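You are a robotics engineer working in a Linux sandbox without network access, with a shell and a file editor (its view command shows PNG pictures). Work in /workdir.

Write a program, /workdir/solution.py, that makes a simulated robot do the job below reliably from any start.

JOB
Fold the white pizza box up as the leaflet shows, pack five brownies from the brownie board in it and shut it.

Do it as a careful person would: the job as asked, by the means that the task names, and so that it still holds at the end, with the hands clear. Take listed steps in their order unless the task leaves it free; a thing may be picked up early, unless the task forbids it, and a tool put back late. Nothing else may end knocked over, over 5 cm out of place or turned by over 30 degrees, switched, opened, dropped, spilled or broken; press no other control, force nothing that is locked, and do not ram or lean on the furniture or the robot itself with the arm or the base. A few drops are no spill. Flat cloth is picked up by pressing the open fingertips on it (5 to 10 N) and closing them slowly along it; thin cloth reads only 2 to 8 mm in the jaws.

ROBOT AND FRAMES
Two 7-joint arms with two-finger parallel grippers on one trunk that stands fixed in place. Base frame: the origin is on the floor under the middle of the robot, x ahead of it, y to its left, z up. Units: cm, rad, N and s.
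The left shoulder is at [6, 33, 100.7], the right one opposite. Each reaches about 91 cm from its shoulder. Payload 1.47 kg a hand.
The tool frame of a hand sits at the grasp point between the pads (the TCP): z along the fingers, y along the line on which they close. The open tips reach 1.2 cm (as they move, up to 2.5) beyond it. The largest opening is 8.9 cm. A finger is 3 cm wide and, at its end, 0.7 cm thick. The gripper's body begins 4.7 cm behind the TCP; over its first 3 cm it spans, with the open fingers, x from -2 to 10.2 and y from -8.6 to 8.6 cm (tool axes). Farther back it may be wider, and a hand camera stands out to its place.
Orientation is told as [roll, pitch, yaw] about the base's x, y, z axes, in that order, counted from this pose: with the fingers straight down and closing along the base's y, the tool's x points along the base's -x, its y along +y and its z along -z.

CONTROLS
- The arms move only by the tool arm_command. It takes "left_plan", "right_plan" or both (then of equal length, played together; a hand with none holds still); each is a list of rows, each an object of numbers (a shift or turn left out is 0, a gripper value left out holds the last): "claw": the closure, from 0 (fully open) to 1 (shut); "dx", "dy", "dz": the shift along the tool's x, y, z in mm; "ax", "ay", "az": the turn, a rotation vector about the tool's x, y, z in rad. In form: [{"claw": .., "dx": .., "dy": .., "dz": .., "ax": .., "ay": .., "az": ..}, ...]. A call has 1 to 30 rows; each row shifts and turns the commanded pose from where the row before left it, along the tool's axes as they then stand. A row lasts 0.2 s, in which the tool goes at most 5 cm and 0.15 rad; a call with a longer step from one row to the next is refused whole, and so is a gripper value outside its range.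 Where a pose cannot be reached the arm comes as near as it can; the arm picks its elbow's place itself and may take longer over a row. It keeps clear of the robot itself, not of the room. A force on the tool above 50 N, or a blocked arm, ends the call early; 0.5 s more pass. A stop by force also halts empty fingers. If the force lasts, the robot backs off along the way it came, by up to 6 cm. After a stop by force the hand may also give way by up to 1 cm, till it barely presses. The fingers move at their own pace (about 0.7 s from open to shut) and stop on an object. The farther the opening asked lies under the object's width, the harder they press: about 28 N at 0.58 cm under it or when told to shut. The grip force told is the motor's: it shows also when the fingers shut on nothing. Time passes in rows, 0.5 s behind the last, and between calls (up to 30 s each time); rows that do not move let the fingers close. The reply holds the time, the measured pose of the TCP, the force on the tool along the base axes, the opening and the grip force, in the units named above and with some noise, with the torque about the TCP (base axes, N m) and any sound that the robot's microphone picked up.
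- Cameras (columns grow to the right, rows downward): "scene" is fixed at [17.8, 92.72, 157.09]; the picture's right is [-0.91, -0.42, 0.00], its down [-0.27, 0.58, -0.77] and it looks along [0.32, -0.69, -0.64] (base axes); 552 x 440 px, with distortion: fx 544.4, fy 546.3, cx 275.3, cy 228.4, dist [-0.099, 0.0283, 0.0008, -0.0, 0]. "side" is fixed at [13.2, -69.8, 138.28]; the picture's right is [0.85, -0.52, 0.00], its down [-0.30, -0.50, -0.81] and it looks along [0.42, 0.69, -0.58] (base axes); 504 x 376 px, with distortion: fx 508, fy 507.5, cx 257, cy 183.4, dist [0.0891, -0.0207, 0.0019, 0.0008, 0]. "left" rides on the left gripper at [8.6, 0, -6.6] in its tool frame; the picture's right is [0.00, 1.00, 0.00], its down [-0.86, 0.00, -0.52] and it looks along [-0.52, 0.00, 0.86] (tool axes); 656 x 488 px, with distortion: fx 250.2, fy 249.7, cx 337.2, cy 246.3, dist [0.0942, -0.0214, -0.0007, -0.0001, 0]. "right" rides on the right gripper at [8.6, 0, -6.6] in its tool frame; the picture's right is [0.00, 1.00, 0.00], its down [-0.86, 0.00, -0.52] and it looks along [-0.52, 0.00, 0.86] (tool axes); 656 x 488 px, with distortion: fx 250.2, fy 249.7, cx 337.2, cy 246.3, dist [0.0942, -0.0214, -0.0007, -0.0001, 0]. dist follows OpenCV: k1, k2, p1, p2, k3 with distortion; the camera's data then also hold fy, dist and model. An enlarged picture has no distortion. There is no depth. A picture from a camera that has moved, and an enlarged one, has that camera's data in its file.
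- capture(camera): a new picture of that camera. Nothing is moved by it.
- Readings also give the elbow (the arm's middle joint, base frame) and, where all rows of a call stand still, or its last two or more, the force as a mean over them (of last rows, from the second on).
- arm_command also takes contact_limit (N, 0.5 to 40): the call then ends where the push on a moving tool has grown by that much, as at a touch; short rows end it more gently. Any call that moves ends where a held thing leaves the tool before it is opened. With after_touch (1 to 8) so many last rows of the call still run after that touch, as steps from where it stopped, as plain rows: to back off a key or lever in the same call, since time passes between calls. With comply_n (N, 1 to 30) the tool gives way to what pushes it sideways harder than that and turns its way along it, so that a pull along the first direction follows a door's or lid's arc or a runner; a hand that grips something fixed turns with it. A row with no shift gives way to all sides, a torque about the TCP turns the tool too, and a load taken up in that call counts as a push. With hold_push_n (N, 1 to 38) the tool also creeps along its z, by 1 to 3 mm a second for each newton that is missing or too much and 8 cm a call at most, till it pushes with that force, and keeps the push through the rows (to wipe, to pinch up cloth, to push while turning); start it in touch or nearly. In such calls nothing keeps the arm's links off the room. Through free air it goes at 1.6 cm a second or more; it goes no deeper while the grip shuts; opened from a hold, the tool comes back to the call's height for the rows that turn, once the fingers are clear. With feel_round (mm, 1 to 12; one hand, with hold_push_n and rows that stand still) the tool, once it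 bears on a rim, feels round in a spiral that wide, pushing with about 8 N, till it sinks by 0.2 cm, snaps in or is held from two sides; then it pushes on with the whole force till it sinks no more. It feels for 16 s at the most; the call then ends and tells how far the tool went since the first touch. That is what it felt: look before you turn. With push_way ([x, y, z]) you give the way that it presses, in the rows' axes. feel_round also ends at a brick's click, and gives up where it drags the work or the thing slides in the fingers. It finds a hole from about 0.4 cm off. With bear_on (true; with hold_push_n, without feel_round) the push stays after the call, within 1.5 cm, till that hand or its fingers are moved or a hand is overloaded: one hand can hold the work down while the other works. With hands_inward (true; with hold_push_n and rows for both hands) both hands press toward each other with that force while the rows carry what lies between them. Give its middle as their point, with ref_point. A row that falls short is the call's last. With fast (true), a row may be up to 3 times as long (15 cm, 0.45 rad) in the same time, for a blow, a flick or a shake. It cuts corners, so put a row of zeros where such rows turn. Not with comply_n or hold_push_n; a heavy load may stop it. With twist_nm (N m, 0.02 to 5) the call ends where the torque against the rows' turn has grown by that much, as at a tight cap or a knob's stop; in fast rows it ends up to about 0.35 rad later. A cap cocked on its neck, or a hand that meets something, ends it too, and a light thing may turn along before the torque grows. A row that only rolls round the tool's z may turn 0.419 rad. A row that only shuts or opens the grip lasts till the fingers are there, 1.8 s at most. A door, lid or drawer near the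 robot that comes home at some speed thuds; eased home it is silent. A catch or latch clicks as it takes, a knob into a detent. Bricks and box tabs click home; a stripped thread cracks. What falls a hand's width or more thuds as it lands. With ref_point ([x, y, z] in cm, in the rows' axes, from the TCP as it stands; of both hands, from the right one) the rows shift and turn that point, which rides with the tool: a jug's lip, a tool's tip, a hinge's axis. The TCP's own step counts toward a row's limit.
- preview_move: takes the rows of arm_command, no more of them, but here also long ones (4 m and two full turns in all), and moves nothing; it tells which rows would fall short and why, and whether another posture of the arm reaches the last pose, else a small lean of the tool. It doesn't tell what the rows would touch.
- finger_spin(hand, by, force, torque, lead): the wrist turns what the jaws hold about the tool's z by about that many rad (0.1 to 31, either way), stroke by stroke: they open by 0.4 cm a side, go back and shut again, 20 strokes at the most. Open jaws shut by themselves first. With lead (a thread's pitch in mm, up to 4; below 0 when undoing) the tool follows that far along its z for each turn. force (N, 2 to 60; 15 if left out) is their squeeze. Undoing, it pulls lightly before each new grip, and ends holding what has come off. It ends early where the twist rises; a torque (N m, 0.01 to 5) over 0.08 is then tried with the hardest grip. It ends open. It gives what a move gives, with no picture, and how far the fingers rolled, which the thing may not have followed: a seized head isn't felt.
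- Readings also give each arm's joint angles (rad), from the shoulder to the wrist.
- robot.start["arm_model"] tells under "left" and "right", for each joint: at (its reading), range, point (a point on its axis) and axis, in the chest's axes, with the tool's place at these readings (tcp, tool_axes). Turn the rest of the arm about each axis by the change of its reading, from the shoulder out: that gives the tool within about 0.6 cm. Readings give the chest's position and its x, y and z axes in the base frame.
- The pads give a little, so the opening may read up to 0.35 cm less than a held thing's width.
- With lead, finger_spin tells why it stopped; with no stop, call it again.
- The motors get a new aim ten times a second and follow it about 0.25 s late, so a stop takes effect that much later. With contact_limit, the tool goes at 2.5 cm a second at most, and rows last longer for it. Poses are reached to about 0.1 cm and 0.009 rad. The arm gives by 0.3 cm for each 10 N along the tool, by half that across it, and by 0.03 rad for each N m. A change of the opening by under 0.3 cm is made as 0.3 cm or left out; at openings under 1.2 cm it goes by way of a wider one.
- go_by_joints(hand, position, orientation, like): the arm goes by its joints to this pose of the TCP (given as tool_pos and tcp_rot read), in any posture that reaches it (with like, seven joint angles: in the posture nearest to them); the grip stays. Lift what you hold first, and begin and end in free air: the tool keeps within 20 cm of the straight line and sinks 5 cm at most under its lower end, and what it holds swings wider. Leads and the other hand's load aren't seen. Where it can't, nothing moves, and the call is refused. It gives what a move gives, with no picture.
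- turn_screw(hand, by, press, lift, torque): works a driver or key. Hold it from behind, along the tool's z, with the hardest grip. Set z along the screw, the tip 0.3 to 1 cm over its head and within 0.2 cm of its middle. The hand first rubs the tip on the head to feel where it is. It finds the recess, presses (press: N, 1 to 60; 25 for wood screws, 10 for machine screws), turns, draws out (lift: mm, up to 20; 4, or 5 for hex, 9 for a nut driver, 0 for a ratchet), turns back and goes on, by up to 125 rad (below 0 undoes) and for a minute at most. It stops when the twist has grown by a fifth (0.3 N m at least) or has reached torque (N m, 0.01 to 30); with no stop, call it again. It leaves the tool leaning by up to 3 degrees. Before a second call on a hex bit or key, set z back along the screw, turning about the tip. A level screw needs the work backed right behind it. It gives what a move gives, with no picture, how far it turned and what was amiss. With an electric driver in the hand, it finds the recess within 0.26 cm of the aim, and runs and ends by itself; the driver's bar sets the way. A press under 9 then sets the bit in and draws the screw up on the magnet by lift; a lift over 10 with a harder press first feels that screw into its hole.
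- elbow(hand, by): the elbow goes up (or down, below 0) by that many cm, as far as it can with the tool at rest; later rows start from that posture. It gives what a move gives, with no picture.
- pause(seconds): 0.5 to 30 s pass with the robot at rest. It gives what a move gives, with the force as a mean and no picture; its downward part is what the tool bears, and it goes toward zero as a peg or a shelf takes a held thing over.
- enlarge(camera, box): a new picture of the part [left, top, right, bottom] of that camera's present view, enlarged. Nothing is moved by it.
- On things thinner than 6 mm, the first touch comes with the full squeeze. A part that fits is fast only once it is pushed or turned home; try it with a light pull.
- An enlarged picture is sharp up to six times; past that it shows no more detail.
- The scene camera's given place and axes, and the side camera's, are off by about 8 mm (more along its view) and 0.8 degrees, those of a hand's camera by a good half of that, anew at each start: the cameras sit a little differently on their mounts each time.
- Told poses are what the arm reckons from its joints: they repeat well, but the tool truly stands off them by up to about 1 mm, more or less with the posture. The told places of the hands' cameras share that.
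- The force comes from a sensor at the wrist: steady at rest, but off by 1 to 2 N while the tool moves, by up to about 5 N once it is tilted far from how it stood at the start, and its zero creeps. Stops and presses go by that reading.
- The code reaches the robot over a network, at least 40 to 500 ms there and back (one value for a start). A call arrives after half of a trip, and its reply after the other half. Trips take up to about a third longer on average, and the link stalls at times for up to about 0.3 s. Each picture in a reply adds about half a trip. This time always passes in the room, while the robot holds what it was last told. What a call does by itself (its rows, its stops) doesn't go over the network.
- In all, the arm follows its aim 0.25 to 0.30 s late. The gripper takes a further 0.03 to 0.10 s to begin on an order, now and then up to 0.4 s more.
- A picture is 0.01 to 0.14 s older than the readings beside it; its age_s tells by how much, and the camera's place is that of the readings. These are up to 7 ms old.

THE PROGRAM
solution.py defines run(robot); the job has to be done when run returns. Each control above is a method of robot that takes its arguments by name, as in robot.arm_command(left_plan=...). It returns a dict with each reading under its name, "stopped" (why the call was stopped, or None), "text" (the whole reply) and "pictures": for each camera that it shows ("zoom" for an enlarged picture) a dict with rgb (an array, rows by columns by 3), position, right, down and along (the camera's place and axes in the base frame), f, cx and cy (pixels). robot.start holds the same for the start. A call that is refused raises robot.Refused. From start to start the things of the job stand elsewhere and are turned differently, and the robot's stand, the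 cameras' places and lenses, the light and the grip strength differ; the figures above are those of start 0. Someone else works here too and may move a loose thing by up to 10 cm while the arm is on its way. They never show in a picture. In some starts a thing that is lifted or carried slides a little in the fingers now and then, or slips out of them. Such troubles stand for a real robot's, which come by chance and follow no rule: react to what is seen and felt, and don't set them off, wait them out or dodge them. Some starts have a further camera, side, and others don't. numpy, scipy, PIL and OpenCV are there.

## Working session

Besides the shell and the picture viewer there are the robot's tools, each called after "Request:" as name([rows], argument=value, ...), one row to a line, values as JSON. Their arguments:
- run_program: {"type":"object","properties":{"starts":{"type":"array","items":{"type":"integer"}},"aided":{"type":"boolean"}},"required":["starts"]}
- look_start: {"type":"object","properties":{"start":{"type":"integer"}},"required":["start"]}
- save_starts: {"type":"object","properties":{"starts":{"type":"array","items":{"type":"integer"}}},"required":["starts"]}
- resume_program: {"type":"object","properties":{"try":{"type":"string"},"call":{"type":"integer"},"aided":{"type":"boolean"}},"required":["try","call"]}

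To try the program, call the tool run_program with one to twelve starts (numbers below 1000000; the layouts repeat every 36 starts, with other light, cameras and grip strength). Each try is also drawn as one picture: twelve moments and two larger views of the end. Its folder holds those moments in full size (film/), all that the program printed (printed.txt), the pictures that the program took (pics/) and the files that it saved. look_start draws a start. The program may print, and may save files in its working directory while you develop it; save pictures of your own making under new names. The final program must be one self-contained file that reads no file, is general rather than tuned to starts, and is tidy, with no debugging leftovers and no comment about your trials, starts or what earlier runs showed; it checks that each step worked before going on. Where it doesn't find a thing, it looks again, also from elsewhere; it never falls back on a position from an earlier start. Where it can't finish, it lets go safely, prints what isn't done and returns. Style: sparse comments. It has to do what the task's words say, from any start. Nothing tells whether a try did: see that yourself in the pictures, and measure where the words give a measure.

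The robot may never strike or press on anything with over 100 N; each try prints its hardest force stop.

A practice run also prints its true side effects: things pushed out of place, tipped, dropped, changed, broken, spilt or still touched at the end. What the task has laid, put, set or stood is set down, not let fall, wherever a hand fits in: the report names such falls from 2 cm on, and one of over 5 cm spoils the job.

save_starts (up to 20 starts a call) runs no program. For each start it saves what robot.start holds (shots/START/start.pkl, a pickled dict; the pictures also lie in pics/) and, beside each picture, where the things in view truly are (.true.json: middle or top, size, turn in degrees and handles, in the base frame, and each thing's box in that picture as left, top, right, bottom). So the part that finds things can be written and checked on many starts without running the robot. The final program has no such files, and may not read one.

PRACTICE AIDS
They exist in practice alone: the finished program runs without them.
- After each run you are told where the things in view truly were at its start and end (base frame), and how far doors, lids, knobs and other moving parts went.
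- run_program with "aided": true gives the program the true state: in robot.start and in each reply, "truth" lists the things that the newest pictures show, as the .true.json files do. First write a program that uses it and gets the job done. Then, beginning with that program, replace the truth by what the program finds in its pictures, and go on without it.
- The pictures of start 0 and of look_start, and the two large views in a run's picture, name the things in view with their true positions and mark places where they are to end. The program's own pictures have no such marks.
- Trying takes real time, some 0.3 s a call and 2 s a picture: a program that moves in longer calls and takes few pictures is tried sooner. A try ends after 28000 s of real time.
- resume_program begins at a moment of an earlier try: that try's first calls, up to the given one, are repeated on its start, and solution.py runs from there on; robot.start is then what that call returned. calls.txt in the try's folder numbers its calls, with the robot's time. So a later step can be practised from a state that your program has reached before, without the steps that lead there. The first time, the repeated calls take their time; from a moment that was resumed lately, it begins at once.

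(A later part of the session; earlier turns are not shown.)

```bash
cd /workdir && cat src/eyes.py src/table.py src/cake.py
```

```text
def block(xs, ys, zs):
    return np.array([(x, y, z) for x in xs for y in ys for z in zs], float)


def hand_parts(width):
    """Convex pieces of a gripper, in its tool frame."""
    h, tip = width / 2, tip_reach(width)
    parts = [block((-3.9, 3.9), (-5.6, 5.6), (-4.6, -18)), block((-6, 6), (-6, 6), (-8, -32))]
    for s in (-1, 1):
        root = block((-1.9, 1.9), (s * (h - 0.2), s * (h + 2.0)), [tip - 4.3])
        parts.append(np.vstack([root, block((-1.8, 1.8), (s * (h - 0.2), s * (h + 1.0)), [tip + 0.2])]))
        parts.append(np.vstack([root, block((-2.3, 2.3), (s * h * 0.6, s * (h + 5.0)), (tip - 6, -7))]))
    return parts


class View:
    """A picture with its camera; mount is the correction (shift, turn) in the camera's own axes."""

    def __init__(self, picture, name, hands, mount):
        self.name, self.mount = name, mount
        self.told_place = np.array(picture['position'], float)
        self.told_axes = np.column_stack([picture[k] for k in ('right', 'down', 'along')])
        self.focal = vec(picture['f'], picture.get('fy', picture['f']))
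        self.centre = vec(picture['cx'], picture['cy'])
        self.lens = picture.get('dist', np.zeros(5))
        self.rgb = np.asarray(picture['rgb'], np.float32)
        self.balance(np.ones(3))
        self.hidden = self.mask(hands)

    @property
    def place(self):
        return self.told_place + self.told_axes @ self.mount[:3]

    @property
    def axes(self):
        return self.told_axes @ spin(self.mount[3:])

    def balance(self, white):
        self.colour = cv2.GaussianBlur(self.rgb, (0, 0), 0.6) * np.float32(np.mean(white) / white)
        r, g, b = cv2.split(self.colour)
        self.pale = b - 0.55 * np.maximum(r, g)
        self.light = np.percentile(self.colour.max(2)[::4, ::4], 90)
        self.card = (self.pale > 0.17 * r + 4) & (r > 0.3 * self.light)

    def project(self, points):
        local = (points - self.place) @ self.axes
        x, y = np.moveaxis(local[..., :2] / np.maximum(local[..., 2:], 0.2), -1, 0)
        k1, k2, p1, p2, k3 = self.lens
        r2 = np.minimum(x * x + y * y, 3.5)
        gain = 1 + r2 * (k1 + r2 * (k2 + r2 * k3))
        bent = [x * gain + 2 * p1 * x * y + p2 * (r2 + 2 * x * x), y * gain + p1 * (r2 + 2 * y * y) + 2 * p2 * x * y]
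        edge = (np.abs(x) > 2) | (np.abs(y) > 2)
        return self.centre + self.focal * np.where(edge[..., None], np.stack([x, y], -1), np.stack(bent, -1))

    def rays(self, pixels):
        matrix = np.array([[self.focal[0], 0, self.centre[0]], [0, self.focal[1], self.centre[1]], [0, 0, 1]])
        flat = cv2.undistortPoints(np.reshape(pixels, (-1, 1, 2)).astype(float), matrix, np.array(self.lens, float))
        return np.column_stack([flat[:, 0], np.ones(len(flat))]) @ self.axes.T

    def mask(self, hands):
        hidden = np.zeros(self.rgb.shape[:2], np.uint8)
        for name, (place, axes, width) in hands.items():
            parts = hand_parts(width)
            if name == self.name:
                del parts[1]
            else:
                parts.append(block((0, 11.3), (-2.5, 2.5), (-5.5, -13)))
            for part in parts:
                corners = place + part @ axes.T
                t = np.linspace(0, 1, 7)[:, None, None, None]
                points = (corners[:, None] * t + corners[None] * (1 - t)).reshape(-1, 3)
                points = points[(points - self.place) @ self.axes[:, 2] > 1.5]
                if len(points) > 2:
                    cv2.fillConvexPoly(hidden, cv2.convexHull(self.project(points).astype(np.int32)), 1)
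        hidden[[0, -1]] = hidden[:, [0, -1]] = 1
        return ndimage.binary_dilation(hidden, iterations=3)

    def at(self, image, pixels):
        cols, rows = np.moveaxis(np.rint(pixels).astype(int), -1, 0)
        return image[np.clip(rows, 0, image.shape[0] - 1), np.clip(cols, 0, image.shape[1] - 1)]

    def steps(self, pixels, normals, reach):
        """How sharply white card ends along each normal, at half-pixel offsets up to reach."""
        offsets = np.arange(-reach - 1, reach + 1.1, 0.5)
        beside = normals[:, ::-1] * (1, -1)
        spots = (pixels[:, None, None] + offsets[:, None, None] * normals[:, None, None]
                 + vec(-2, -1, 0, 1, 2)[:, None] * beside[:, None, None])
        profile = ndimage.map_coordinates(self.pale, [spots[..., 1], spots[..., 0]], order=1, mode='nearest').mean(2)
        inside = np.maximum(profile[:, :-4], 0.12 * self.light)
        return offsets[2:-2], (profile[:, :-4] - profile[:, 4:]), inside


def first_hit(placed, eye, targets):
    """Index of the white face that each ray meets first; -1 for none and for cut edges."""
    nearest, face = np.full(len(targets), np.inf), np.full(len(targets), -1)
    for index, (name, (axes, shift)) in enumerate(placed.items()):
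        start, ways = (eye - shift) @ axes, (targets - eye) @ axes
        facing = np.sign(start[2] - CARD / 2)
        for depth, label in ((1, index), (0, -1), (-1, -1)):
            t = (CARD / 2 * (1 + depth * facing) - start[2]) / (ways[:, 2] + 1e-12)
            hit = (t > 0) & (t < nearest - 1e-6) & PANELS[name].covers(start + t[:, None] * ways)
            nearest[hit], face[hit] = t[hit], label
    return face


class Outline:
    """The points at which a view should show the box's white faces end."""

    def __init__(self, view, placed):
        eye, parts = view.place, []
        for index, (name, (axes, shift)) in enumerate(placed.items()):
            panel, normal = PANELS[name], axes[:, 2]
            points = panel.rim @ axes.T + shift
            points += normal * CARD / 2 * np.sign((eye - points[0]) @ normal)
            out = panel.rim_out @ axes.T
            across = unit(np.cross(np.cross(out, normal), points - eye))
            across *= np.sign((across * out).sum(1))[:, None]
            parts.append((points, across, np.full(len(points), index)))
        points, across, owner = map(np.concatenate, zip(*parts))
        pixel = across * np.linalg.norm(points - eye, axis=1)[:, None] / view.focal[0]
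        probes = np.concatenate([points + k * pixel for k in (-2.0, 1.2, 3.5)])
        inner, close, beyond = first_hit(placed, eye, probes).reshape(3, -1)
        pixels = view.project(points)
        keep = (inner == owner) & (close < 0) & ~view.at(view.hidden, pixels)
        self.points, self.across, self.owner, self.pixels = points[keep], across[keep], owner[keep], pixels[keep]
        self.free = beyond[keep] < 0
        self.normals = unit(view.project(self.points + 0.05 * self.across) - self.pixels)

    def slope(self, view, motion):
        """Pixels along the normals for each unit of a motion of the points."""
        return ((view.project(self.points + 1e-3 * motion) - self.pixels) * self.normals).sum(1) / 1e-3

    def measure(self, view, reach):
        """Offset to the edge seen near each point, and how clear that edge is (0 to 1)."""
        offsets, steps, inside = view.steps(self.pixels, self.normals, reach)
        clear = np.clip(steps / inside / np.where(self.free, 0.45, 0.22)[:, None], 0, 1)
        best = np.argmax(steps * np.exp(-0.5 * (offsets / (reach + 1.0)) ** 2), 1)
        rows, best = np.arange(len(best)), np.clip(best, 1, len(offsets) - 2)
        a, b, c = (steps[rows, best + k] for k in (-1, 0, 1))
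        fine = np.clip((c - a) / np.maximum(2 * (2 * b - a - c), 1e-6), -1, 1)
        return offsets[best] + 0.5 * fine, clear[rows, best]


class Box:
    """What is known of the box: where its base lies and how far each crease is folded."""

    def __init__(self, frame):
        self.frame, self.angles = frame, dict.fromkeys(CREASES, 0.0)

    def agreement(self, views, angles=None, panel='base'):
        """Numbers of outline points of a panel and what hangs on it that are seen, and looked for."""
        placed = folded(self.frame, angles or self.angles)
        wanted = [k for k, name in enumerate(PANELS) if panel in lineage(name)]
        seen = total = 0
        for view in views:
            outline = Outline(view, placed)
            offset, clear = outline.measure(view, 2)
            mine = np.isin(outline.owner, wanted)
            seen += (clear * np.exp(-0.5 * (offset / 1.6) ** 2))[mine].sum()
            total += mine.sum()
        return seen, total

    def scan(self, views, name, low, high, step=3):
        def score(angle):
            seen, total = self.agreement(views, {**self.angles, name: angle})
            return seen - 0.3 * total

        self.angles[name] = float(max(np.arange(low, high + 1, step), key=score))

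    def search(self, views, span, swing):
        """Coarse search for the place, within span (cm) and swing (degrees) of the present one."""
        shifts = np.arange(-span, span + 0.1, 1.25)
        shifts = block(shifts, shifts, [0])
        placed, probes = folded(self.frame, self.angles), []
        for view in views:
            blind, view.hidden = view.hidden, np.zeros_like(view.hidden)
            outline = Outline(view, placed)
            view.hidden = blind
            points, across = (a[outline.free][::2] for a in (outline.points, outline.across))
            inner = points - 1.2 * across
            outer = points + 1.2 * across
            sign = np.where(view.hidden, 0, np.where(view.card, 1, -1))
            for spots, weight, on_box in ((inner, 1.0, True), (outer, -0.7, False)):
                spots = spots[(first_hit(placed, view.place, spots) >= 0) == on_box]
                probes.append((view, weight * sign, self.frame.local(spots)))
        best = -np.inf
        origin, yaw = self.frame.origin, self.frame.yaw
        for angle in np.arange(-swing, swing + 0.1, 4):
            frame = Frame(origin, yaw + angle)
            score = sum(view.at(sign, view.project(frame.world(spots) + shifts[:, None])).sum(1)
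                        for view, sign, spots in probes)
            if score.max() > best:
                best, self.frame = score.max(), Frame(origin + shifts[score.argmax()], frame.yaw)

    def fit(self, views, reaches=(10, 7, 5, 3, 2, 2), height=False, mounts=()):
        """Fit place, yaw and creases to the edges seen; if asked, the table's height and camera mounts too."""
        first = 4 + len(CREASES)
        spread = np.r_[3, 3, 3 if height else 1e-4, 0.2, [0.08 if self.angles[n] else 1e-4 for n in CREASES],
                       np.tile([0.4] * 3 + [0.008] * 3, len(mounts))]
        moved = np.r_[np.zeros(first), np.ravel(mounts)]
        for reach in reaches:
            placed = folded(self.frame, self.angles)
            normal, target = np.diag(spread ** -2.0), -moved / spread ** 2
            for view in views:
                outline = Outline(view, placed)
                points = outline.points
                slopes = np.zeros((len(points), len(spread)))
                for k, motion in enumerate((EX, EY, UP, np.cross(UP, points - self.frame.origin))):
                    slopes[:, k] = outline.slope(view, motion)
                for k, name in enumerate(CREASES, 4):
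                    (axes, shift), panel = placed[name], PANELS[name]
                    hung = np.array([name in lineage(other) for other in PANELS])[outline.owner]
                    motion = np.cross(axes @ np.cross(panel.out, UP), points - shift - axes @ panel.crease)
                    slopes[:, k] = outline.slope(view, motion) * hung
                for m, mount in enumerate(mounts):
                    if mount is view.mount:
                        for k, axis in enumerate(view.axes.T, first + 6 * m):
                            slopes[:, k] = outline.slope(view, -axis)
                            slopes[:, k + 3] = outline.slope(view, -np.cross(axis, points - view.place))
                offset, clear = outline.measure(view, reach)
                weight = clear ** 2 * np.where(outline.free, 1, 0.4) / (1 + (offset / (0.5 * reach)) ** 2) ** 2
                normal += (slopes.T * weight) @ slopes
                target += slopes.T @ (weight * offset)
            step = np.linalg.solve(normal, target)
            moved += step
            self.frame = Frame(self.frame.origin + step[:3], self.frame.yaw + np.degrees(step[3]))
            for k, name in enumerate(CREASES, 4):
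                if self.angles[name]:
                    self.angles[name] += np.degrees(step[k])
            for m, mount in enumerate(mounts):
                mount += step[first + 6 * m:][:6]

    def follow(self, views, creases=()):
        """Update from new views; False if they don't show the box. creases: (name, lowest, highest) to be sought."""
        start = self.frame, dict(self.angles)
        for span in (0, 12):
            if span:
                self.search(views, span, 32)
            self.fit(views)
            for name, low, high in creases:
                self.scan(views, name, low, high)
            self.fit(views, (4, 3, 2, 2))
            seen, total = self.agreement(views)
            if seen > 0.5 * total > 20:
                return True
            self.frame, self.angles = start[0], dict(start[1])
        return False

    def white(self, view):
        """The card's colour in a view, or None if too little of it shows."""
        outline = Outline(view, folded(self.frame, self.angles))
        pixels = view.project(outline.points - 0.7 * outline.across)
        colours = view.at(view.rgb, pixels)[view.at(view.card, pixels)]
        return np.median(colours, 0) if len(colours) > 30 else None


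def wood_at(view, points):
    """Which points a view shows, which of them as bare wood, and how warm their colour is."""
    pixels = view.project(points)
    shown = ~view.at(view.hidden, pixels)
    r, g, b = np.moveaxis(view.at(cv2.GaussianBlur(view.colour, (0, 0), 1.0), pixels), -1, 0)
    brown = shown & (r > 0.33 * view.light) & (r - b > 0.3 * r) & (g > 0.62 * r) & (g < 0.92 * r)
    return shown, brown, brown * np.minimum((r - b) / view.light, 0.4)


def covered(views, points):
    """The part of some points of the table that something lies on."""
    shown, brown, _ = np.any([wood_at(view, points) for view in views], 0)
    return (shown & ~brown).sum() / max(shown.sum(), 1)


class TableTop:
    """The table's near edge, and the room between the things on it, on a 0.5 cm grid."""
    X, Y = np.arange(15, 110, 0.5), np.arange(-65, 75, 0.5)

    def __init__(self, views, box):
        self.cells = block(self.X, self.Y, [box.frame.origin[2]]).reshape(len(self.X), len(self.Y), 3)
        local = box.frame.local(self.cells)
        blank = ndimage.binary_dilation(np.any([panel.covers(local) for panel in PANELS.values()], 0), iterations=3)
        seen, wood, warmth = np.sum([wood_at(view, self.cells) for view in views], 0) * ~blank
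        self.point, self.yaw = self.near_edge(warmth, seen)
        taken = (seen > 0) & ~ndimage.binary_closing(wood > 0) & (self.inset(self.cells) > 1.5)
        taken = ndimage.binary_closing(ndimage.binary_opening(taken, iterations=2), iterations=6)
        self.room_grid = ndimage.distance_transform_edt(~taken) / 2

    def near_edge(self, warmth, seen):
        """The line across which the most wood begins."""
        best, depth, along = -np.inf, 8, np.arange(-50, 60, 1.0)
        for angle in np.arange(-12, 12.1, 1):
            axes = turn(UP, angle)
            points = block(self.X[:100], along, [0]).reshape(100, len(along), 3) @ axes.T
            sums, counts = (ndimage.uniform_filter1d(self.read(grid, points), depth, 0) for grid in (warmth, seen))
            known = (counts[depth:] > 0.4) & (counts[:-depth] > 0.4)
            means = sums / np.maximum(counts, 0.4)
            score = ((means[depth:] - means[:-depth]) * known).sum(1)
            if score.max() > best:
                best, edge = score.max(), (axes @ (self.X[score.argmax() + depth // 2] - 0.25, 0, 0), angle)
        if best < 3:
            raise GiveUp('the edge of the table was not found')
        return edge

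    def read(self, grid, points):
        where = [(points[..., 0] - self.X[0]) * 2, (points[..., 1] - self.Y[0]) * 2]
        return ndimage.map_coordinates(grid, where, order=1, mode='nearest')

    def inset(self, points):
        return (points - self.point) @ vec(cos(self.yaw), sin(self.yaw), 0)

    def room(self, points):
        return self.read(self.room_grid, points)


class DarkPatches:
    """The dark patches of a view, to which the outlines of brownies are fitted."""
    CORNERS = block((-0.5, 0.5), (-0.5, 0.5), (0, 1)) * BROWNIE
    TOP = block(np.linspace(-1.4, 1.4, 6), np.linspace(-1.4, 1.4, 6), BROWNIE[2:])

    def __init__(self, view):
        self.view = view
        dark = ndimage.binary_fill_holes((view.colour[..., 1] < 0.42 * view.light) & ~view.hidden)
        self.depth = ndimage.distance_transform_edt(dark) - ndimage.distance_transform_edt(~dark) - (dark - 0.5)

    def depth_at(self, points):
        pixels = self.view.project(points)
        return ndimage.map_coordinates(self.depth, [pixels[..., 1], pixels[..., 0]], order=1, mode='nearest')

    def rim(self, frame):
        """Points on a brownie's outline, in its own frame, and which of them aren't hidden."""
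        pixels = self.view.project(frame.world(self.CORNERS)).astype(np.float32)
        ring = self.CORNERS[cv2.convexHull(pixels, returnPoints=False)[:, 0]]
        points = np.concatenate([np.linspace(a, b, int(3 * np.linalg.norm(b - a)))[1:-1]
                                 for a, b in zip(ring, np.roll(ring, 1, 0))])
        return points, ~self.view.at(self.view.hidden, self.view.project(frame.world(1.15 * points)))

    def fit(self, start, yaw):
        """The best pose near a guess, and the part of its outline that is seen."""
        def frame(pose):
            return Frame(start + vec(*pose[:2], 0), yaw + 20 * pose[2])

        pose = np.zeros(3)
        for scale in (3, 1):
            points, shown = self.rim(frame(pose))
            fit = least_squares(lambda p: np.r_[self.depth_at(frame(p).world(points[shown])), p], pose,
                                loss='cauchy', f_scale=scale, xtol=1e-3, ftol=1e-3)
            pose = fit.x
        top, around = frame(pose).world(self.TOP), frame(pose).world(points[shown] * (1.3, 1.3, 1))
        if shown.mean() < 0.5 or (self.depth_at(top) > 0).mean() < 0.85:
            return frame(pose), 0
        (red, green, _), beside = (np.median(self.view.at(self.view.colour, self.view.project(p)), 0) for p in (top, around))
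        if red < 1.15 * green or beside[1] < 1.45 * green:
            return frame(pose), 0
        return frame(pose), np.exp(-0.5 * (fit.fun[:-3] / 1.6) ** 2).sum() / len(points)

    def brownies(self, middle, span):
        xs, ys = (np.arange(c - span, c + span, 0.4) for c in middle[:2])
        cells = block(xs, ys, [middle[2]]).reshape(len(xs), len(ys), 3)
        room = 0.4 * ndimage.distance_transform_edt(np.minimum(self.depth_at(cells), self.depth_at(cells + 1.7 * UP)) > 0)
        room[ndimage.maximum_filter(room, 13) > 3.6] = 0
        while room.max() > 1.4:
            start = cells[np.unravel_index(room.argmax(), room.shape)]
            frame, seen = max((self.fit(start, yaw) for yaw in (0, 30, 60)), key=lambda fit: fit[1])
            room[np.linalg.norm(cells - start, axis=2) < 2] = 0
            if seen > 0.45:
                yield frame, seen


def find_brownies(views, middle, span):
    """Frames at the foot of the brownies that lie within span of a place, at about its height."""
    kept = []
    found = [fit for view in views for fit in DarkPatches(view).brownies(middle, span)]
    for frame, _ in sorted(found, key=lambda fit: -fit[1]):
        if all(np.linalg.norm(frame.origin - other.origin) > 3 for other in kept):
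            kept.append(frame)
    return kept
```

```bash
cd /workdir && cat src/dbg.py S T show.py sub.py; ls runs | tail -30
```

```text
# ---------------------------------------------------------------- development wrapper
import pickle, zlib, base64, sys, traceback, time as _time
np.set_printoptions(suppress=True, linewidth=200)
class D: n = 0; job = None; truth = {}; t0 = _time.time(); views = 0; step = ''; quiet = False
def log(*a):
    with open('log.txt', 'a') as f: _print(*a, file=f)
_print = print
def print(*a):
    log('PRINT', *a); _print(*a)
def short(name): return ''.join(w[0] for w in name.split()) if ' ' in name else name
def ours(name): return name.replace('white pizza box ', '').replace('left ', 'near ').replace('right ', 'far ').replace('lid wing', 'wing').replace('lid flap', 'flap')
def true_angles(T): return {ours(t['name']): t['now'] for t in T or [] if 'now' in t}
def abbr(n): return {'far wing': 'fW', 'near wing': 'nW', 'front wall': 'fw'}.get(n, short(n))
def fmt(A): return ' '.join(f'{abbr(k)}={v:.0f}' for k, v in sorted(A.items()) if abs(v) > .5)
class Counted:
    def __init__(s, robot): s.r = robot; s.start = robot.start; s.Refused = robot.Refused
    def __getattr__(s, k):
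        f = getattr(s.r, k)
        def g(**kw):
            out = f(**kw); D.n += 1; D.last = out
            for t in out.get('truth') or []:
                if t['name'] == 'white pizza box':
                    o = D.truth.get('box'); D.truth['box'] = t
                    if o and np.linalg.norm(np.subtract(o['centre'], t['centre'])) > 1.5: log('   BOX MOVED', o['centre'], o['yaw'], '->', t['centre'], t['yaw'])
            return out
        return g
_play = Arms.play
def play(s, legs, *a):
    why, done = _play(s, legs, *a); r = s.reading
    F = D.job.box.frame if D.job.box else Frame((0, 0, 74)); A = true_angles(r.get('truth'))
    ch = {k: v for k, v in A.items() if abs(v - D.truth.get(k, 0)) >= 2}; D.truth.update(ch)
    el = ''
    for h in HANDS:
        if np.linalg.norm(np.subtract(r[h + '_elbow'], D.truth.get(h, (0, 0, 0)))) > 6: D.truth[h] = r[h + '_elbow']; el += f' E{h[0]}' + str(np.round(r[h + '_elbow']).astype(int).tolist() + np.round(r[h + '_joint angles'][:3], 1).tolist()).replace(' ', '')
    f = lambda h: ' '.join(f'{v:.0f}' for v in F.axes.T @ s.force(h) + 0)
    log(f"[{D.n}] {r['time']:.0f}", *[f"{h[0]}({' '.join(f'{v:.2f}' for v in F.local(s.where(h)))}) F({f(h)}) w{s.width(h):.2f}" + (f" g{r[h+'_grip_force']:.1f}" if s.width(h) > .1 and r[h+'_grip_force'] > .4 else '') for h in HANDS if h in legs[0]],
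        *[f"|{h[0]} F({f(h)})" for h in HANDS if h not in legs[0] and np.linalg.norm(s.force(h)) > 4], ' '.join(f'{abbr(k)}={v:.0f}' for k, v in sorted(ch.items())), (r['stopped'] or '')[:90] + el,
        *[l[:200] for l in r['text'].split('\n') if not (l.startswith(('time:', 'chest ', 'left_', 'right_', 'stopped in', 'stops so far', 'hardest press')) or 'joints allow' in l)])
    return why, done
Arms.play = play
for _n in ('bear_on', 'ease_off', 'straighten'):
    def _w(s, *a, _f=getattr(Arms, _n), _n=_n):
        n = D.n; _f(s, *a); _n += f' give {np.linalg.norm(s.give(*a)[:3]):.2f}' if len(a) > 1 else ' ' + a[0] + str(np.round(s.reading[a[0] + '_joint angles'], 1)) if a else ''; F = D.job.box.frame if D.job.box else Frame((0, 0, 74)); r = s.reading
        if D.n > n: log(f"[{D.n}] {r['time']:.0f}", _n, *[f"{h[0]}({' '.join(f'{v:.2f}' for v in F.local(s.where(h)))}) F({' '.join(f'{v:.0f}' for v in F.axes.T @ s.force(h))}) w{s.width(h):.2f}" for h in HANDS],
            *[l[:300] for l in r['text'].split('\n') if not (l.startswith(('time:', 'chest ', 'left_', 'right_', 'stops so far')) or 'joints allow' in l)])
    setattr(Arms, _n, _w)
_init = View.__init__
def vinit(s, picture, name, hands, mount):
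    _init(s, picture, name, hands, mount); D.views += 1; s.id = f'{D.n:03d}{name[0]}'
    p = {k: v for k, v in picture.items() if k != 'rgb'}
    cv2.imwrite(f'snap_{s.id}.png', np.ascontiguousarray(np.asarray(picture['rgb'])[:, :, ::-1]))
    s.truth = getattr(D, 'last', D.job.robot.start).get('truth')
    with open('views.pkl', 'ab') as f: pickle.dump(('view', s.id, p, name, hands, mount.copy(), D.job.whites[name], s.truth, D.step), f)
View.__init__ = vinit
_follow = Box.follow
def follow(s, views, creases=()):
    before = (s.frame.origin, s.frame.yaw, dict(s.angles)); t0 = _time.process_time()
    ok = _follow(s, views, creases); seen, total = s.agreement(views)
    T = [t for v in views for t in v.truth or []]; A = true_angles(T); b = [t for t in T if t['name'] == 'white pizza box']
    with open('views.pkl', 'ab') as f: pickle.dump(('follow', [v.id for v in views], before, creases, D.step), f)
    log(f'  LOOK {ok} {seen:.0f}/{total} {_time.process_time()-t0:.1f}s at', s.frame.origin.round(2), round(s.frame.yaw, 1), 'true', b and (b[0]['centre'], b[0]['yaw']),
        ' '.join(f'{abbr(k)}={v:.0f}' + (f'!{A[k]:.0f}' if k in A and abs(A[k] - v) > 3 else '') for k, v in sorted(s.angles.items()) if abs(v) > .5 or abs(A.get(k, 0)) > 3))
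    if CHEAT and b:
        bad = np.linalg.norm(s.frame.origin[:2] - b[0]['centre'][:2]) > .3 or abs(s.frame.yaw - b[0]['yaw']) > 1.5
        if bad: s.frame = Frame((*b[0]['centre'][:2], s.frame.origin[2]), b[0]['yaw']); log('  CHEAT frame')
        for k, v in A.items():
            if abs(v - s.angles[k]) > 4: s.angles[k] = v
        return True
    return ok
Box.follow = follow
_cov = covered
def covered(views, points):
    c = _cov(views, points); log('  COVERED', round(c, 3)); return c
_find = find_brownies
def find_brownies(views, middle, span):
    t0 = _time.process_time(); out = _find(views, middle, span)
    T = {tuple(t['centre']): t for v in views[-1:] for t in v.truth or [] if t['name'] == 'brownie'}
    def err(b):
        if not T: return ' '.join(f'{x:.1f}' for x in (*b.origin, b.yaw))
        c = min(T, key=lambda c: np.linalg.norm(b.origin - c)); return ' '.join(f'{x:.1f}' for x in (*(b.origin + (0, 0, .9) - c), (b.yaw - T[c]['yaw'] + 45) % 90 - 45))
    log(f'  BROWNIES {len(out)} of {len(T)} {_time.process_time()-t0:.1f}s', ' | '.join(err(b) for b in out))
    return out
def save_state(job, index):
    a = job.arms
    st = dict(n=D.n, index=index, mounts=job.mounts, whites=job.whites, arms={k: v for k, v in a.__dict__.items() if k not in ('robot', 'reading')},
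              box=job.box and (job.box.frame.origin, job.box.frame.yaw, job.box.angles), table=job.table and (job.table.point, job.table.yaw, job.table.room_grid.astype(np.float16)),
              rest={k: v for k, v in job.__dict__.items() if k not in ('robot', 'arms', 'mounts', 'whites', 'box', 'table', 'views')})
    with open('state.pkl', 'ab') as f: pickle.dump(st, f)
def load_state(job, st):
    D.n = st['n']; job.mounts, job.whites = st['mounts'], st['whites']; job.arms.__dict__.update(st['arms']); job.__dict__.update(st['rest'])
    job.box = Box(Frame(*st['box'][:2])); job.box.angles = st['box'][2]
    job.table = TableTop.__new__(TableTop); job.table.point, job.table.yaw, g = st['table']; job.table.room_grid = g.astype(float)
_jinit, _steps = Job.__init__, Job.steps
ST = RESUME and pickle.loads(zlib.decompress(base64.b64decode(RESUME)))
def jinit(s, robot):
    D.job = s
    if ST:
        robot.start.setdefault('arm_model', ST['arms']['model']); robot.start.setdefault('chest position', [0, 0, 100.7])
    _jinit(s, Counted(robot))
    if ST: load_state(s, ST)
def steps(s):
    def wrap(i, name, step):
        def go():
            if i > LAST: raise SystemExit
            D.step = name; save_state(s, i); log(f'== {i} {name} call {D.n} robot {s.arms.reading["time"]:.0f}s real {_time.time()-D.t0:.0f}s'); step()
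        return go
    return [(n, wrap(i, n, f)) for i, (n, f) in enumerate(_steps(s)) if i >= (ST['index'] if ST else 0)]
Job.__init__, Job.steps = jinit, steps
_run = run
def run(robot):
    try: _run(robot)
    except SystemExit: pass
    except Exception: log('PRINT CRASH', traceback.format_exc())
    log(f'== end call {D.n} robot {D.job.arms.reading["time"]:.0f}s real {_time.time()-D.t0:.0f}s')
#!/bin/bash
# ./S [run] [pattern]: summary of a run's logs
cd /workdir; r=${1:-$(ls runs | tail -1 | cut -c1-3)}
for d in runs/$r*; do echo "#### $d"; grep -E "${2:-^== end|LOOK|PRINT|MOVED|CHEAT|Error|BROWN}" $d/log.txt | cut -c1-${3:-210}; done
#!/bin/bash
# ./T run start step: the log of one step
awk -v s="$3" '/^== /{p=($2==s)} p' /workdir/runs/$1_start$2/log.txt | cut -c1-${4:-190}
import sys,glob,cv2,numpy as np,os
d=sorted(glob.glob('runs/*'),key=os.path.getmtime)[-1] if len(sys.argv)<2 or sys.argv[1]=='-' else glob.glob('runs/'+sys.argv[1]+'*')[0]
fs=sorted(glob.glob(d+'/**/snap_*.png',recursive=True))
if len(sys.argv)>2: fs=[fs[int(i)] for i in sys.argv[2].split(',')] if ':' not in sys.argv[2] else eval('fs['+sys.argv[2]+']')
W=int(sys.argv[3]) if len(sys.argv)>3 else 400; H=int(W*.78); nc=min(len(fs),1600//W)
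ims=[]
for f in fs:
    im=cv2.resize(cv2.imread(f),(W,H),interpolation=cv2.INTER_AREA); cv2.putText(im,os.path.basename(f)[5:-4],(3,14),0,0.5,(0,0,255),1); ims.append(im)
while len(ims)%nc: ims.append(ims[0]*0)
cv2.imwrite('v/a.png',np.vstack([np.hstack(ims[i:i+nc]) for i in range(0,len(ims),nc)]))
print(d,len(fs))
def sub(f,a,b,n=1):
    f='/workdir/src/'+f+'.py'; s=open(f).read(); assert s.count(a)>=1,(f,a); open(f,'w').write(s.replace(a,b) if n==0 else s.replace(a,b,n))
def cut(f,start,end,new):
    f='/workdir/src/'+f+'.py'; s=open(f).read(); i=s.index(start); j=s.index(end,i) if end else len(s); open(f,'w').write(s[:i]+new+s[j:])
066_start27
066_start4
067_start26
068_start26
069_start26
070_start0
070_start12
070_start14
070_start20
070_start31
070_start35
070_start4
070_start5
071_start4
072_start12
072_start13
072_start2
072_start4
073_start37
073_start39
073_start42
073_start43
073_start44
073_start45
073_start46
073_start47
073_start51
073_start52
073_start53
073_start54
```

```bash
cd /workdir && ./T 073 51 7; echo; ./T 073 46 7 | tail -22
```

```text
== 7 front wall up and locked call 98 robot 176s real 321s
[99] 181 l(9.82 5.52 2.98) F(0 0 0) w4.00   El[31,40,116,-0.4,0.9,0.6]
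[100] 182 l(9.71 5.54 2.91) F(-0 -0 0) w0.28 g18.8  
[101] 184 r(-6.75 -22.75 -1.15) F(-0 0 -0) w8.87  
[102] 187 r(-7.93 -9.51 4.99) F(1 -2 2) w8.87 fw=74 iw=25 wt=15  Er[1,-11,120,2.0,0.8,-1.1]
[103] 189 l(9.42 5.72 2.99) F(2 2 -0) w0.28 g19.0 r(-5.72 -9.46 4.31) F(-2 -2 2) w8.93 ffe=89 fs=89 fw=85 iw=20 nfe=89 wt=12 
[104] 190 r(-5.81 -8.22 4.21) F(-2 -4 2) w8.87 |l F(2 4 0) fw=91 iw=22 nfe=91 ns=84 wt=15 
[105] 190 r(-5.72 -7.54 3.86) F(-3 -5 5) w8.93 g0.9 |l F(2 4 0) ffe=93 iw=30 wt=28  Er[8,-12,122,1.7,0.7,-0.9]
[106] 191 r(-5.46 -7.42 3.39) F(-3 -4 5) w8.99 g1.2 |l F(2 4 0) nfe=95 wt=49 
[107] 192 r(-5.03 -5.55 3.43) F(-2 -2 2) w8.96 g1.1 wt=57 
[108] 194 r(-4.77 -5.73 2.81) F(-2 -2 7) w8.96 ns=88 wt=76  Er[14,-15,123,1.3,0.6,-0.6]
[109] 194 r(-4.79 -5.87 2.49) F(-1 -1 6) w8.93 iw=28 wt=90 
[110] 198 r(-3.48 -11.54 2.87) F(-1 -0 3) w8.93 ffe=89 fw=87 iw=25 nfe=89 wt=93  Er[19,-20,124,0.9,0.5,-0.2]
[111] 199 r(-3.03 -9.49 3.59) F(-2 -0 3) w5.05 g0.8 iw=27 ns=90 
[112] 200 r(-2.10 -8.49 2.78) F(-3 -1 5) w3.41 g2.1 iw=38 wt=97 
[113] 201 r(-1.16 -8.42 1.12) F(-2 -2 5) w3.13 g2.7 fw=89 iw=54 
[114] 203 r(-1.14 -8.61 0.98) F(-5 -4 5) w2.36 g17.9 |l F(4 2 0) iw=71 wt=91 
[115] 205 r(-1.12 -9.01 1.01) F(-5 -0 5) w2.11 g17.3 |l F(5 -0 0) iw=80 wt=85 
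[116] 207 r(-1.06 -9.26 1.01) F(-5 2 5) w1.92 g17.8 |l F(5 -2 -0) iw=88 wt=80 
[117] 208 r(-1.00 -9.58 1.00) F(-5 4 5) w1.80 g14.7 |l F(5 -4 0) iw=93 wt=76 
[118] 211 r(-0.97 -9.88 0.96) F(-4 2 5) w0.99 g19.2 |l F(4 -3 0) iw=108 wt=73 
[119] 212 r(-1.09 -9.37 0.94) F(-3 -4 4) w0.96 g18.3  
[120] 213 l(9.60 5.81 2.97) F(-0 -0 0) w3.47  
[121] 214 l(9.56 5.86 10.03) F(0 0 -0) w3.47   El[26,40,122,-0.5,0.6,0.7]
[122] 220 l(-6.48 -8.74 7.32) F(-1 0 -0) w0.00 wt=75 stopped in row 29 (left hand): the force on the tool passed its limit at 50 N (the reading El[16,29,129,0.2,0.2,0.5]
PRINT lock the front wall: stopped in row 29 (left hand): the force on the tool passed its limit at 50 N (the readings are from after the stop)
[123] 222 l(-6.45 -8.66 7.36) F(0 -0 -0) w0.00 r(-1.00 -9.48 1.12) F(-0 -0 0) w2.45 iw=103 
[124] 223 l(-6.48 -8.46 14.13) F(0 -0 -0) w0.00 r(-0.93 -9.47 14.32) F(0 -0 0) w2.45   El[10,30,130,0.2,-0.0,0.4]
[125] 226 l(3.03 17.24 17.10) F(-0 -0 -0) w0.00 r(3.11 -14.99 17.21) F(-0 -0 0) w0.00   El[16,33,129,-0.1,0.2,0.2]
  LOOK True 163/188 0.9s at [54.56 10.09 74.01] -1.2 true ([54.5, 10.1, 74.2], -2.0) ffe=89 fs=87 fw=83!90 iw=8!103 nfe=79!90 ns=87 wt=-1!76
PRINT Stopped: could not lock the front wall. Not done: front wall up and locked, make room for the lid, back ears in, flap up, near wing up, far wing up, back wall up, pack five brownies, s
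[128] 229 l(2.38 17.58 17.24) F(0 -0 -0) w0.00 r(2.36 -14.82 17.45) F(-0 -0 0) w0.00  
[129] 230 l(2.48 17.72 17.87) F(0 0 -0) w0.00 r(2.41 -14.75 18.15) F(-0 -1 0) w0.00  

[114] 204 r(-4.89 -5.60 3.53) F(-1 -1 3) w8.93 g1.4 wt=55 
[115] 205 r(-4.70 -5.73 2.86) F(-1 -2 6) w8.97 g1.7 iw=28 ns=88 wt=76  Er[13,-15,123,1.4,0.6,-0.6]
[116] 206 r(-4.77 -5.76 2.56) F(0 0 6) w8.97 g0.5 wt=90 
[117] 210 r(-3.47 -11.54 2.96) F(-1 1 4) w8.93 g1.4 fw=87 iw=24  Er[18,-20,125,0.9,0.4,-0.3]
[118] 211 r(-2.93 -9.51 3.74) F(-0 1 3) w5.04 g0.8 iw=26 wt=94 
[119] 212 r(-1.97 -8.50 2.85) F(-2 0 5) w3.36 g1.7 iw=38 wt=97 
[120] 214 r(-1.09 -8.40 1.03) F(-1 1 3) w3.09 g2.1 fw=89 iw=55 
[121] 215 r(-1.12 -8.63 0.97) F(-3 -2 2) w2.04 g21.5 |l F(4 2 0) iw=83 wt=83 
[122] 217 r(-1.06 -9.40 0.97) F(-4 0 4) w0.97 g23.3 iw=108 wt=72 
[123] 218 r(-1.10 -9.30 0.97) F(-3 -1 3) w0.97 g23.4  
[124] 220 l(9.30 5.54 2.96) F(0 0 0) w3.49  
[125] 221 l(9.24 5.53 9.96) F(0 1 -0) w3.49   El[24,31,124,0.1,0.5,-0.0]
[126] 227 l(-6.43 -9.32 7.31) F(-1 5 2) w0.00 |r F(1 -4 4)   El[13,26,129,0.9,0.2,-0.2]
[127] 229 l(-6.69 -9.56 5.64) F(-2 -2 7) w0.00 iw=106 wt=75 
[128] 230 l(-6.69 -9.55 5.59) F(-3 -1 15) w0.00  
[129] 231 l(-6.66 -9.50 5.53) F(-3 -2 21) w0.00 iw=102 wt=78 
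[130] 232 l(-6.66 -9.49 5.49) F(-3 -0 26) w0.00 iw=99 wt=81  heard: click, click
[131] 233 l(-6.61 -3.15 11.00) F(2 -4 -2) w0.00   El[9,32,130,0.8,-0.1,-0.2]
[132] 235 r(-0.96 -9.33 0.95) F(-0 0 0) w3.53 |l F(2 -4 -2) iw=97 
[133] 236 r(-0.98 -9.40 10.02) F(-0 0 -0) w3.53 |l F(2 -4 -2)  
[134] 239 l(2.89 16.92 16.85) F(2 -5 -2) w0.00 r(2.97 -15.18 17.13) F(-0 0 0) w0.00  
  LOOK True 271/331 1.0s at [52.67 10.23 74.07] -0.5 true ([52.7, 10.3, 74.2], -1.0) ffe=90 fs=90 fw=89 iw=99 nfe=90 ns=89 wt=85
```

```bash
cd /workdir && for s in 37 39 42 43 44 45 47 52 53 54; do echo "--- $s"; ./T 073 $s 7 | tail -13 | head -8 | cut -c1-150; done
```

```text
--- 37
[124] 247 l(9.71 5.67 10.04) F(0 -0 -1) w3.49 |r F(-1 -1 8)   El[22,31,126,0.2,0.4,-0.1]
[125] 253 l(-6.56 -9.32 7.33) F(-0 -1 -1) w0.00   El[12,27,129,0.8,0.1,-0.1]
[126] 255 l(-6.47 -9.34 5.51) F(-1 1 8) w0.00 iw=106 wt=74 
[127] 256 l(-6.47 -9.35 5.47) F(-0 0 13) w0.00  
[128] 258 l(-6.46 -9.34 5.43) F(-0 1 20) w0.00 iw=104 wt=77 
[129] 259 l(-6.46 -9.35 5.41) F(-1 2 26) w0.00  
[130] 260 l(-6.46 -9.34 5.39) F(-2 2 32) w0.00 wt=79 
[131] 261 l(-6.48 -9.34 5.39) F(-1 2 35) w0.00 iw=100  heard: click, click
--- 39
[132] 265 r(-1.12 -9.29 0.83) F(-5 -1 4) w0.97 g20.4 |l F(4 0 -0)  
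[133] 266 l(9.38 5.71 3.04) F(-0 -0 -0) w3.47  
[134] 268 l(9.32 5.71 10.08) F(-0 0 -0) w3.47   El[22,31,126,0.2,0.4,-0.1]
[135] 274 l(-6.59 -9.44 7.16) F(-2 1 -1) w0.00   El[12,27,129,0.8,0.1,-0.0]
[136] 276 l(-6.52 -9.36 5.78) F(-2 1 12) w0.00  
[137] 278 l(-6.52 -9.38 5.74) F(-2 1 20) w0.00 iw=106 wt=74 
[138] 279 l(-6.53 -9.38 5.72) F(-3 2 26) w0.00 iw=103 wt=77 
[139] 280 l(-6.54 -9.38 5.67) F(-1 2 31) w0.00 iw=100 wt=81  heard: click, click
--- 42
[135] 275 l(9.54 5.41 10.03) F(0 0 0) w3.48   El[22,31,125,0.2,0.4,-0.1]
[136] 282 l(-6.61 -9.46 7.16) F(-1 1 -0) w0.00   El[12,27,129,0.8,0.1,-0.1]
[137] 284 l(-6.55 -9.36 5.64) F(-1 -1 7) w0.00 iw=107 wt=73 
[138] 285 l(-6.60 -9.33 5.55) F(-3 1 15) w0.00  
[139] 286 l(-6.60 -9.34 5.53) F(-2 1 22) w0.00  
[140] 287 l(-6.60 -9.34 5.51) F(-2 1 27) w0.00 iw=105 wt=75 
[141] 289 l(-6.57 -9.32 5.51) F(-2 1 32) w0.00 iw=103 wt=78 
[142] 290 l(-6.57 -9.29 5.45) F(-5 4 38) w0.00 |r F(5 -1 -0) iw=98 wt=82  heard: click, click
--- 43
[119] 220 l(9.41 5.65 9.95) F(-0 -1 -1) w3.49   El[23,31,125,0.1,0.4,-0.1]
[120] 227 l(-6.65 -9.38 7.16) F(0 -0 -0) w0.00   El[12,27,129,0.8,0.1,-0.1]
[121] 228 l(-6.54 -9.36 5.69) F(-1 1 9) w0.00  
[122] 229 l(-6.55 -9.37 5.65) F(-3 1 17) w0.00 |r F(4 1 0) wt=74 
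[123] 230 l(-6.56 -9.34 5.61) F(-2 1 23) w0.00 iw=105 
[124] 231 l(-6.56 -9.33 5.58) F(-1 2 28) w0.00 iw=103 wt=77 
[125] 232 l(-6.56 -9.37 5.55) F(-2 3 34) w0.00 iw=101 wt=79 
[126] 233 l(-6.55 -9.36 5.53) F(-2 2 36) w0.00   heard: click, click
--- 44
[134] 271 l(9.30 5.55 2.96) F(-0 0 -0) w3.47 |r F(-1 -1 4)  
[135] 273 l(9.27 5.50 10.01) F(-0 0 -0) w3.47   El[22,31,126,0.2,0.4,-0.1]
[136] 279 l(-6.65 -9.45 7.19) F(-3 0 0) w0.00   El[12,27,129,0.8,0.1,-0.1]
[137] 281 l(-6.53 -9.22 5.50) F(-2 2 6) w0.00  
[138] 282 l(-6.52 -9.21 5.44) F(-0 1 12) w0.00 iw=106 wt=74 
[139] 284 l(-6.52 -9.21 5.41) F(-0 1 19) w0.00  
[140] 285 l(-6.56 -9.18 5.38) F(-2 2 24) w0.00  
[141] 286 l(-6.53 -9.16 5.31) F(-2 2 28) w0.00 |r F(4 -1 0) iw=99 wt=81  heard: click, click
--- 45
[125] 256 l(9.39 5.58 3.14) F(-1 -0 -0) w3.47  
[126] 258 l(9.34 5.52 10.07) F(-0 -0 -0) w3.47   El[22,30,126,0.2,0.4,-0.1]
[127] 264 l(-6.70 -9.51 7.29) F(-2 1 1) w0.00   El[12,27,129,0.9,0.1,-0.1]
[128] 266 l(-6.45 -9.22 5.57) F(-4 2 7) w0.00 |r F(3 -2 1)  
[129] 268 l(-6.44 -9.20 5.52) F(-2 1 13) w0.00 |r F(3 -2 0) iw=106 wt=74 
[130] 269 l(-6.44 -9.17 5.47) F(-2 1 19) w0.00 |r F(4 -2 0)  
[131] 270 l(-6.44 -9.16 5.43) F(-1 2 25) w0.00 |r F(4 -2 0) iw=103 wt=78 
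[132] 271 l(-6.43 -9.08 5.34) F(-3 3 30) w0.00 |r F(6 -1 0) iw=98 wt=82  heard: click, click
--- 47
[119] 216 l(9.29 5.72 10.06) F(0 -0 0) w3.48   El[26,40,122,-0.5,0.7,0.7]
[120] 222 l(-6.64 -9.35 7.21) F(0 -1 0) w0.00 wt=73  El[16,29,128,0.2,0.2,0.5]
[121] 224 l(-6.57 -9.38 5.56) F(-4 3 8) w0.00 iw=106 
[122] 225 l(-6.56 -9.37 5.52) F(-3 2 13) w0.00  
[123] 226 l(-6.57 -9.36 5.49) F(-2 2 21) w0.00  
[124] 227 l(-6.56 -9.36 5.48) F(-3 3 26) w0.00 iw=104 wt=76 
[125] 228 l(-6.55 -9.34 5.45) F(-3 3 31) w0.00 iw=102 wt=78 
[126] 229 l(-6.56 -9.30 5.39) F(-3 2 34) w0.00 iw=99 wt=81  heard: click, click
--- 52
[125] 232 l(-6.54 -9.30 7.14) F(0 -0 -1) w0.00 iw=106 wt=74  El[15,26,128,0.6,0.2,0.2]
[126] 233 l(-6.66 -9.31 5.49) F(-2 1 8) w0.00  
[127] 234 l(-6.65 -9.32 5.47) F(-2 2 15) w0.00  
[128] 235 l(-6.66 -9.33 5.46) F(-1 1 20) w0.00  
[129] 236 l(-6.63 -9.33 5.41) F(-2 2 27) w0.00  
[130] 237 l(-6.62 -9.32 5.39) F(-2 3 31) w0.00 iw=104 wt=76 
[131] 238 l(-6.63 -9.32 5.35) F(-2 2 35) w0.00 iw=102 wt=79 
[132] 239 l(-6.64 -9.29 5.34) F(-2 3 37) w0.00   heard: click, click
--- 53
[140] 262 r(-0.98 -9.36 0.65) F(-3 -0 1) w0.96 g14.0  
[141] 263 l(9.40 5.81 3.08) F(-0 0 0) w3.48  
[142] 264 l(9.41 5.90 10.05) F(-0 0 0) w3.48   El[22,31,126,0.2,0.4,-0.1]
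[143] 271 l(-6.60 -9.27 7.25) F(-2 1 0) w0.00   El[12,28,129,0.8,0.1,-0.1]
[144] 272 l(-6.52 -9.23 5.59) F(-1 1 7) w0.00  
[145] 273 l(-6.51 -9.21 5.54) F(-2 1 12) w0.00 iw=104 
[146] 274 l(-6.54 -9.20 5.45) F(-2 2 19) w0.00 |r F(4 -1 0) iw=100 wt=80 
[147] 276 l(-6.53 -9.20 5.42) F(-1 1 25) w0.00 |r F(4 -0 -0)   heard: click, click
--- 54
[114] 221 r(-1.04 -9.38 0.77) F(-5 -1 4) w0.97 g20.3 fw=90 iw=108 wt=72 
[115] 222 r(-1.04 -9.30 0.76) F(-4 -2 4) w0.97 g19.5 |l F(4 1 -0)  
[116] 223 l(9.37 5.58 3.03) F(0 0 0) w3.49  
[117] 225 l(9.32 5.51 10.01) F(0 0 -0) w3.49   El[26,40,121,-0.5,0.7,0.7]
[118] 231 l(-6.52 -9.47 7.19) F(-1 0 -1) w0.00 iw=106 wt=74  El[16,29,128,0.2,0.2,0.5]
[119] 233 l(-6.55 -9.41 5.82) F(-2 1 14) w0.00  
[120] 234 l(-6.54 -9.39 5.78) F(-2 1 22) w0.00 iw=104 wt=76 
[121] 235 l(-6.53 -9.36 5.73) F(-2 2 28) w0.00 iw=100 wt=80  heard: click, click
```

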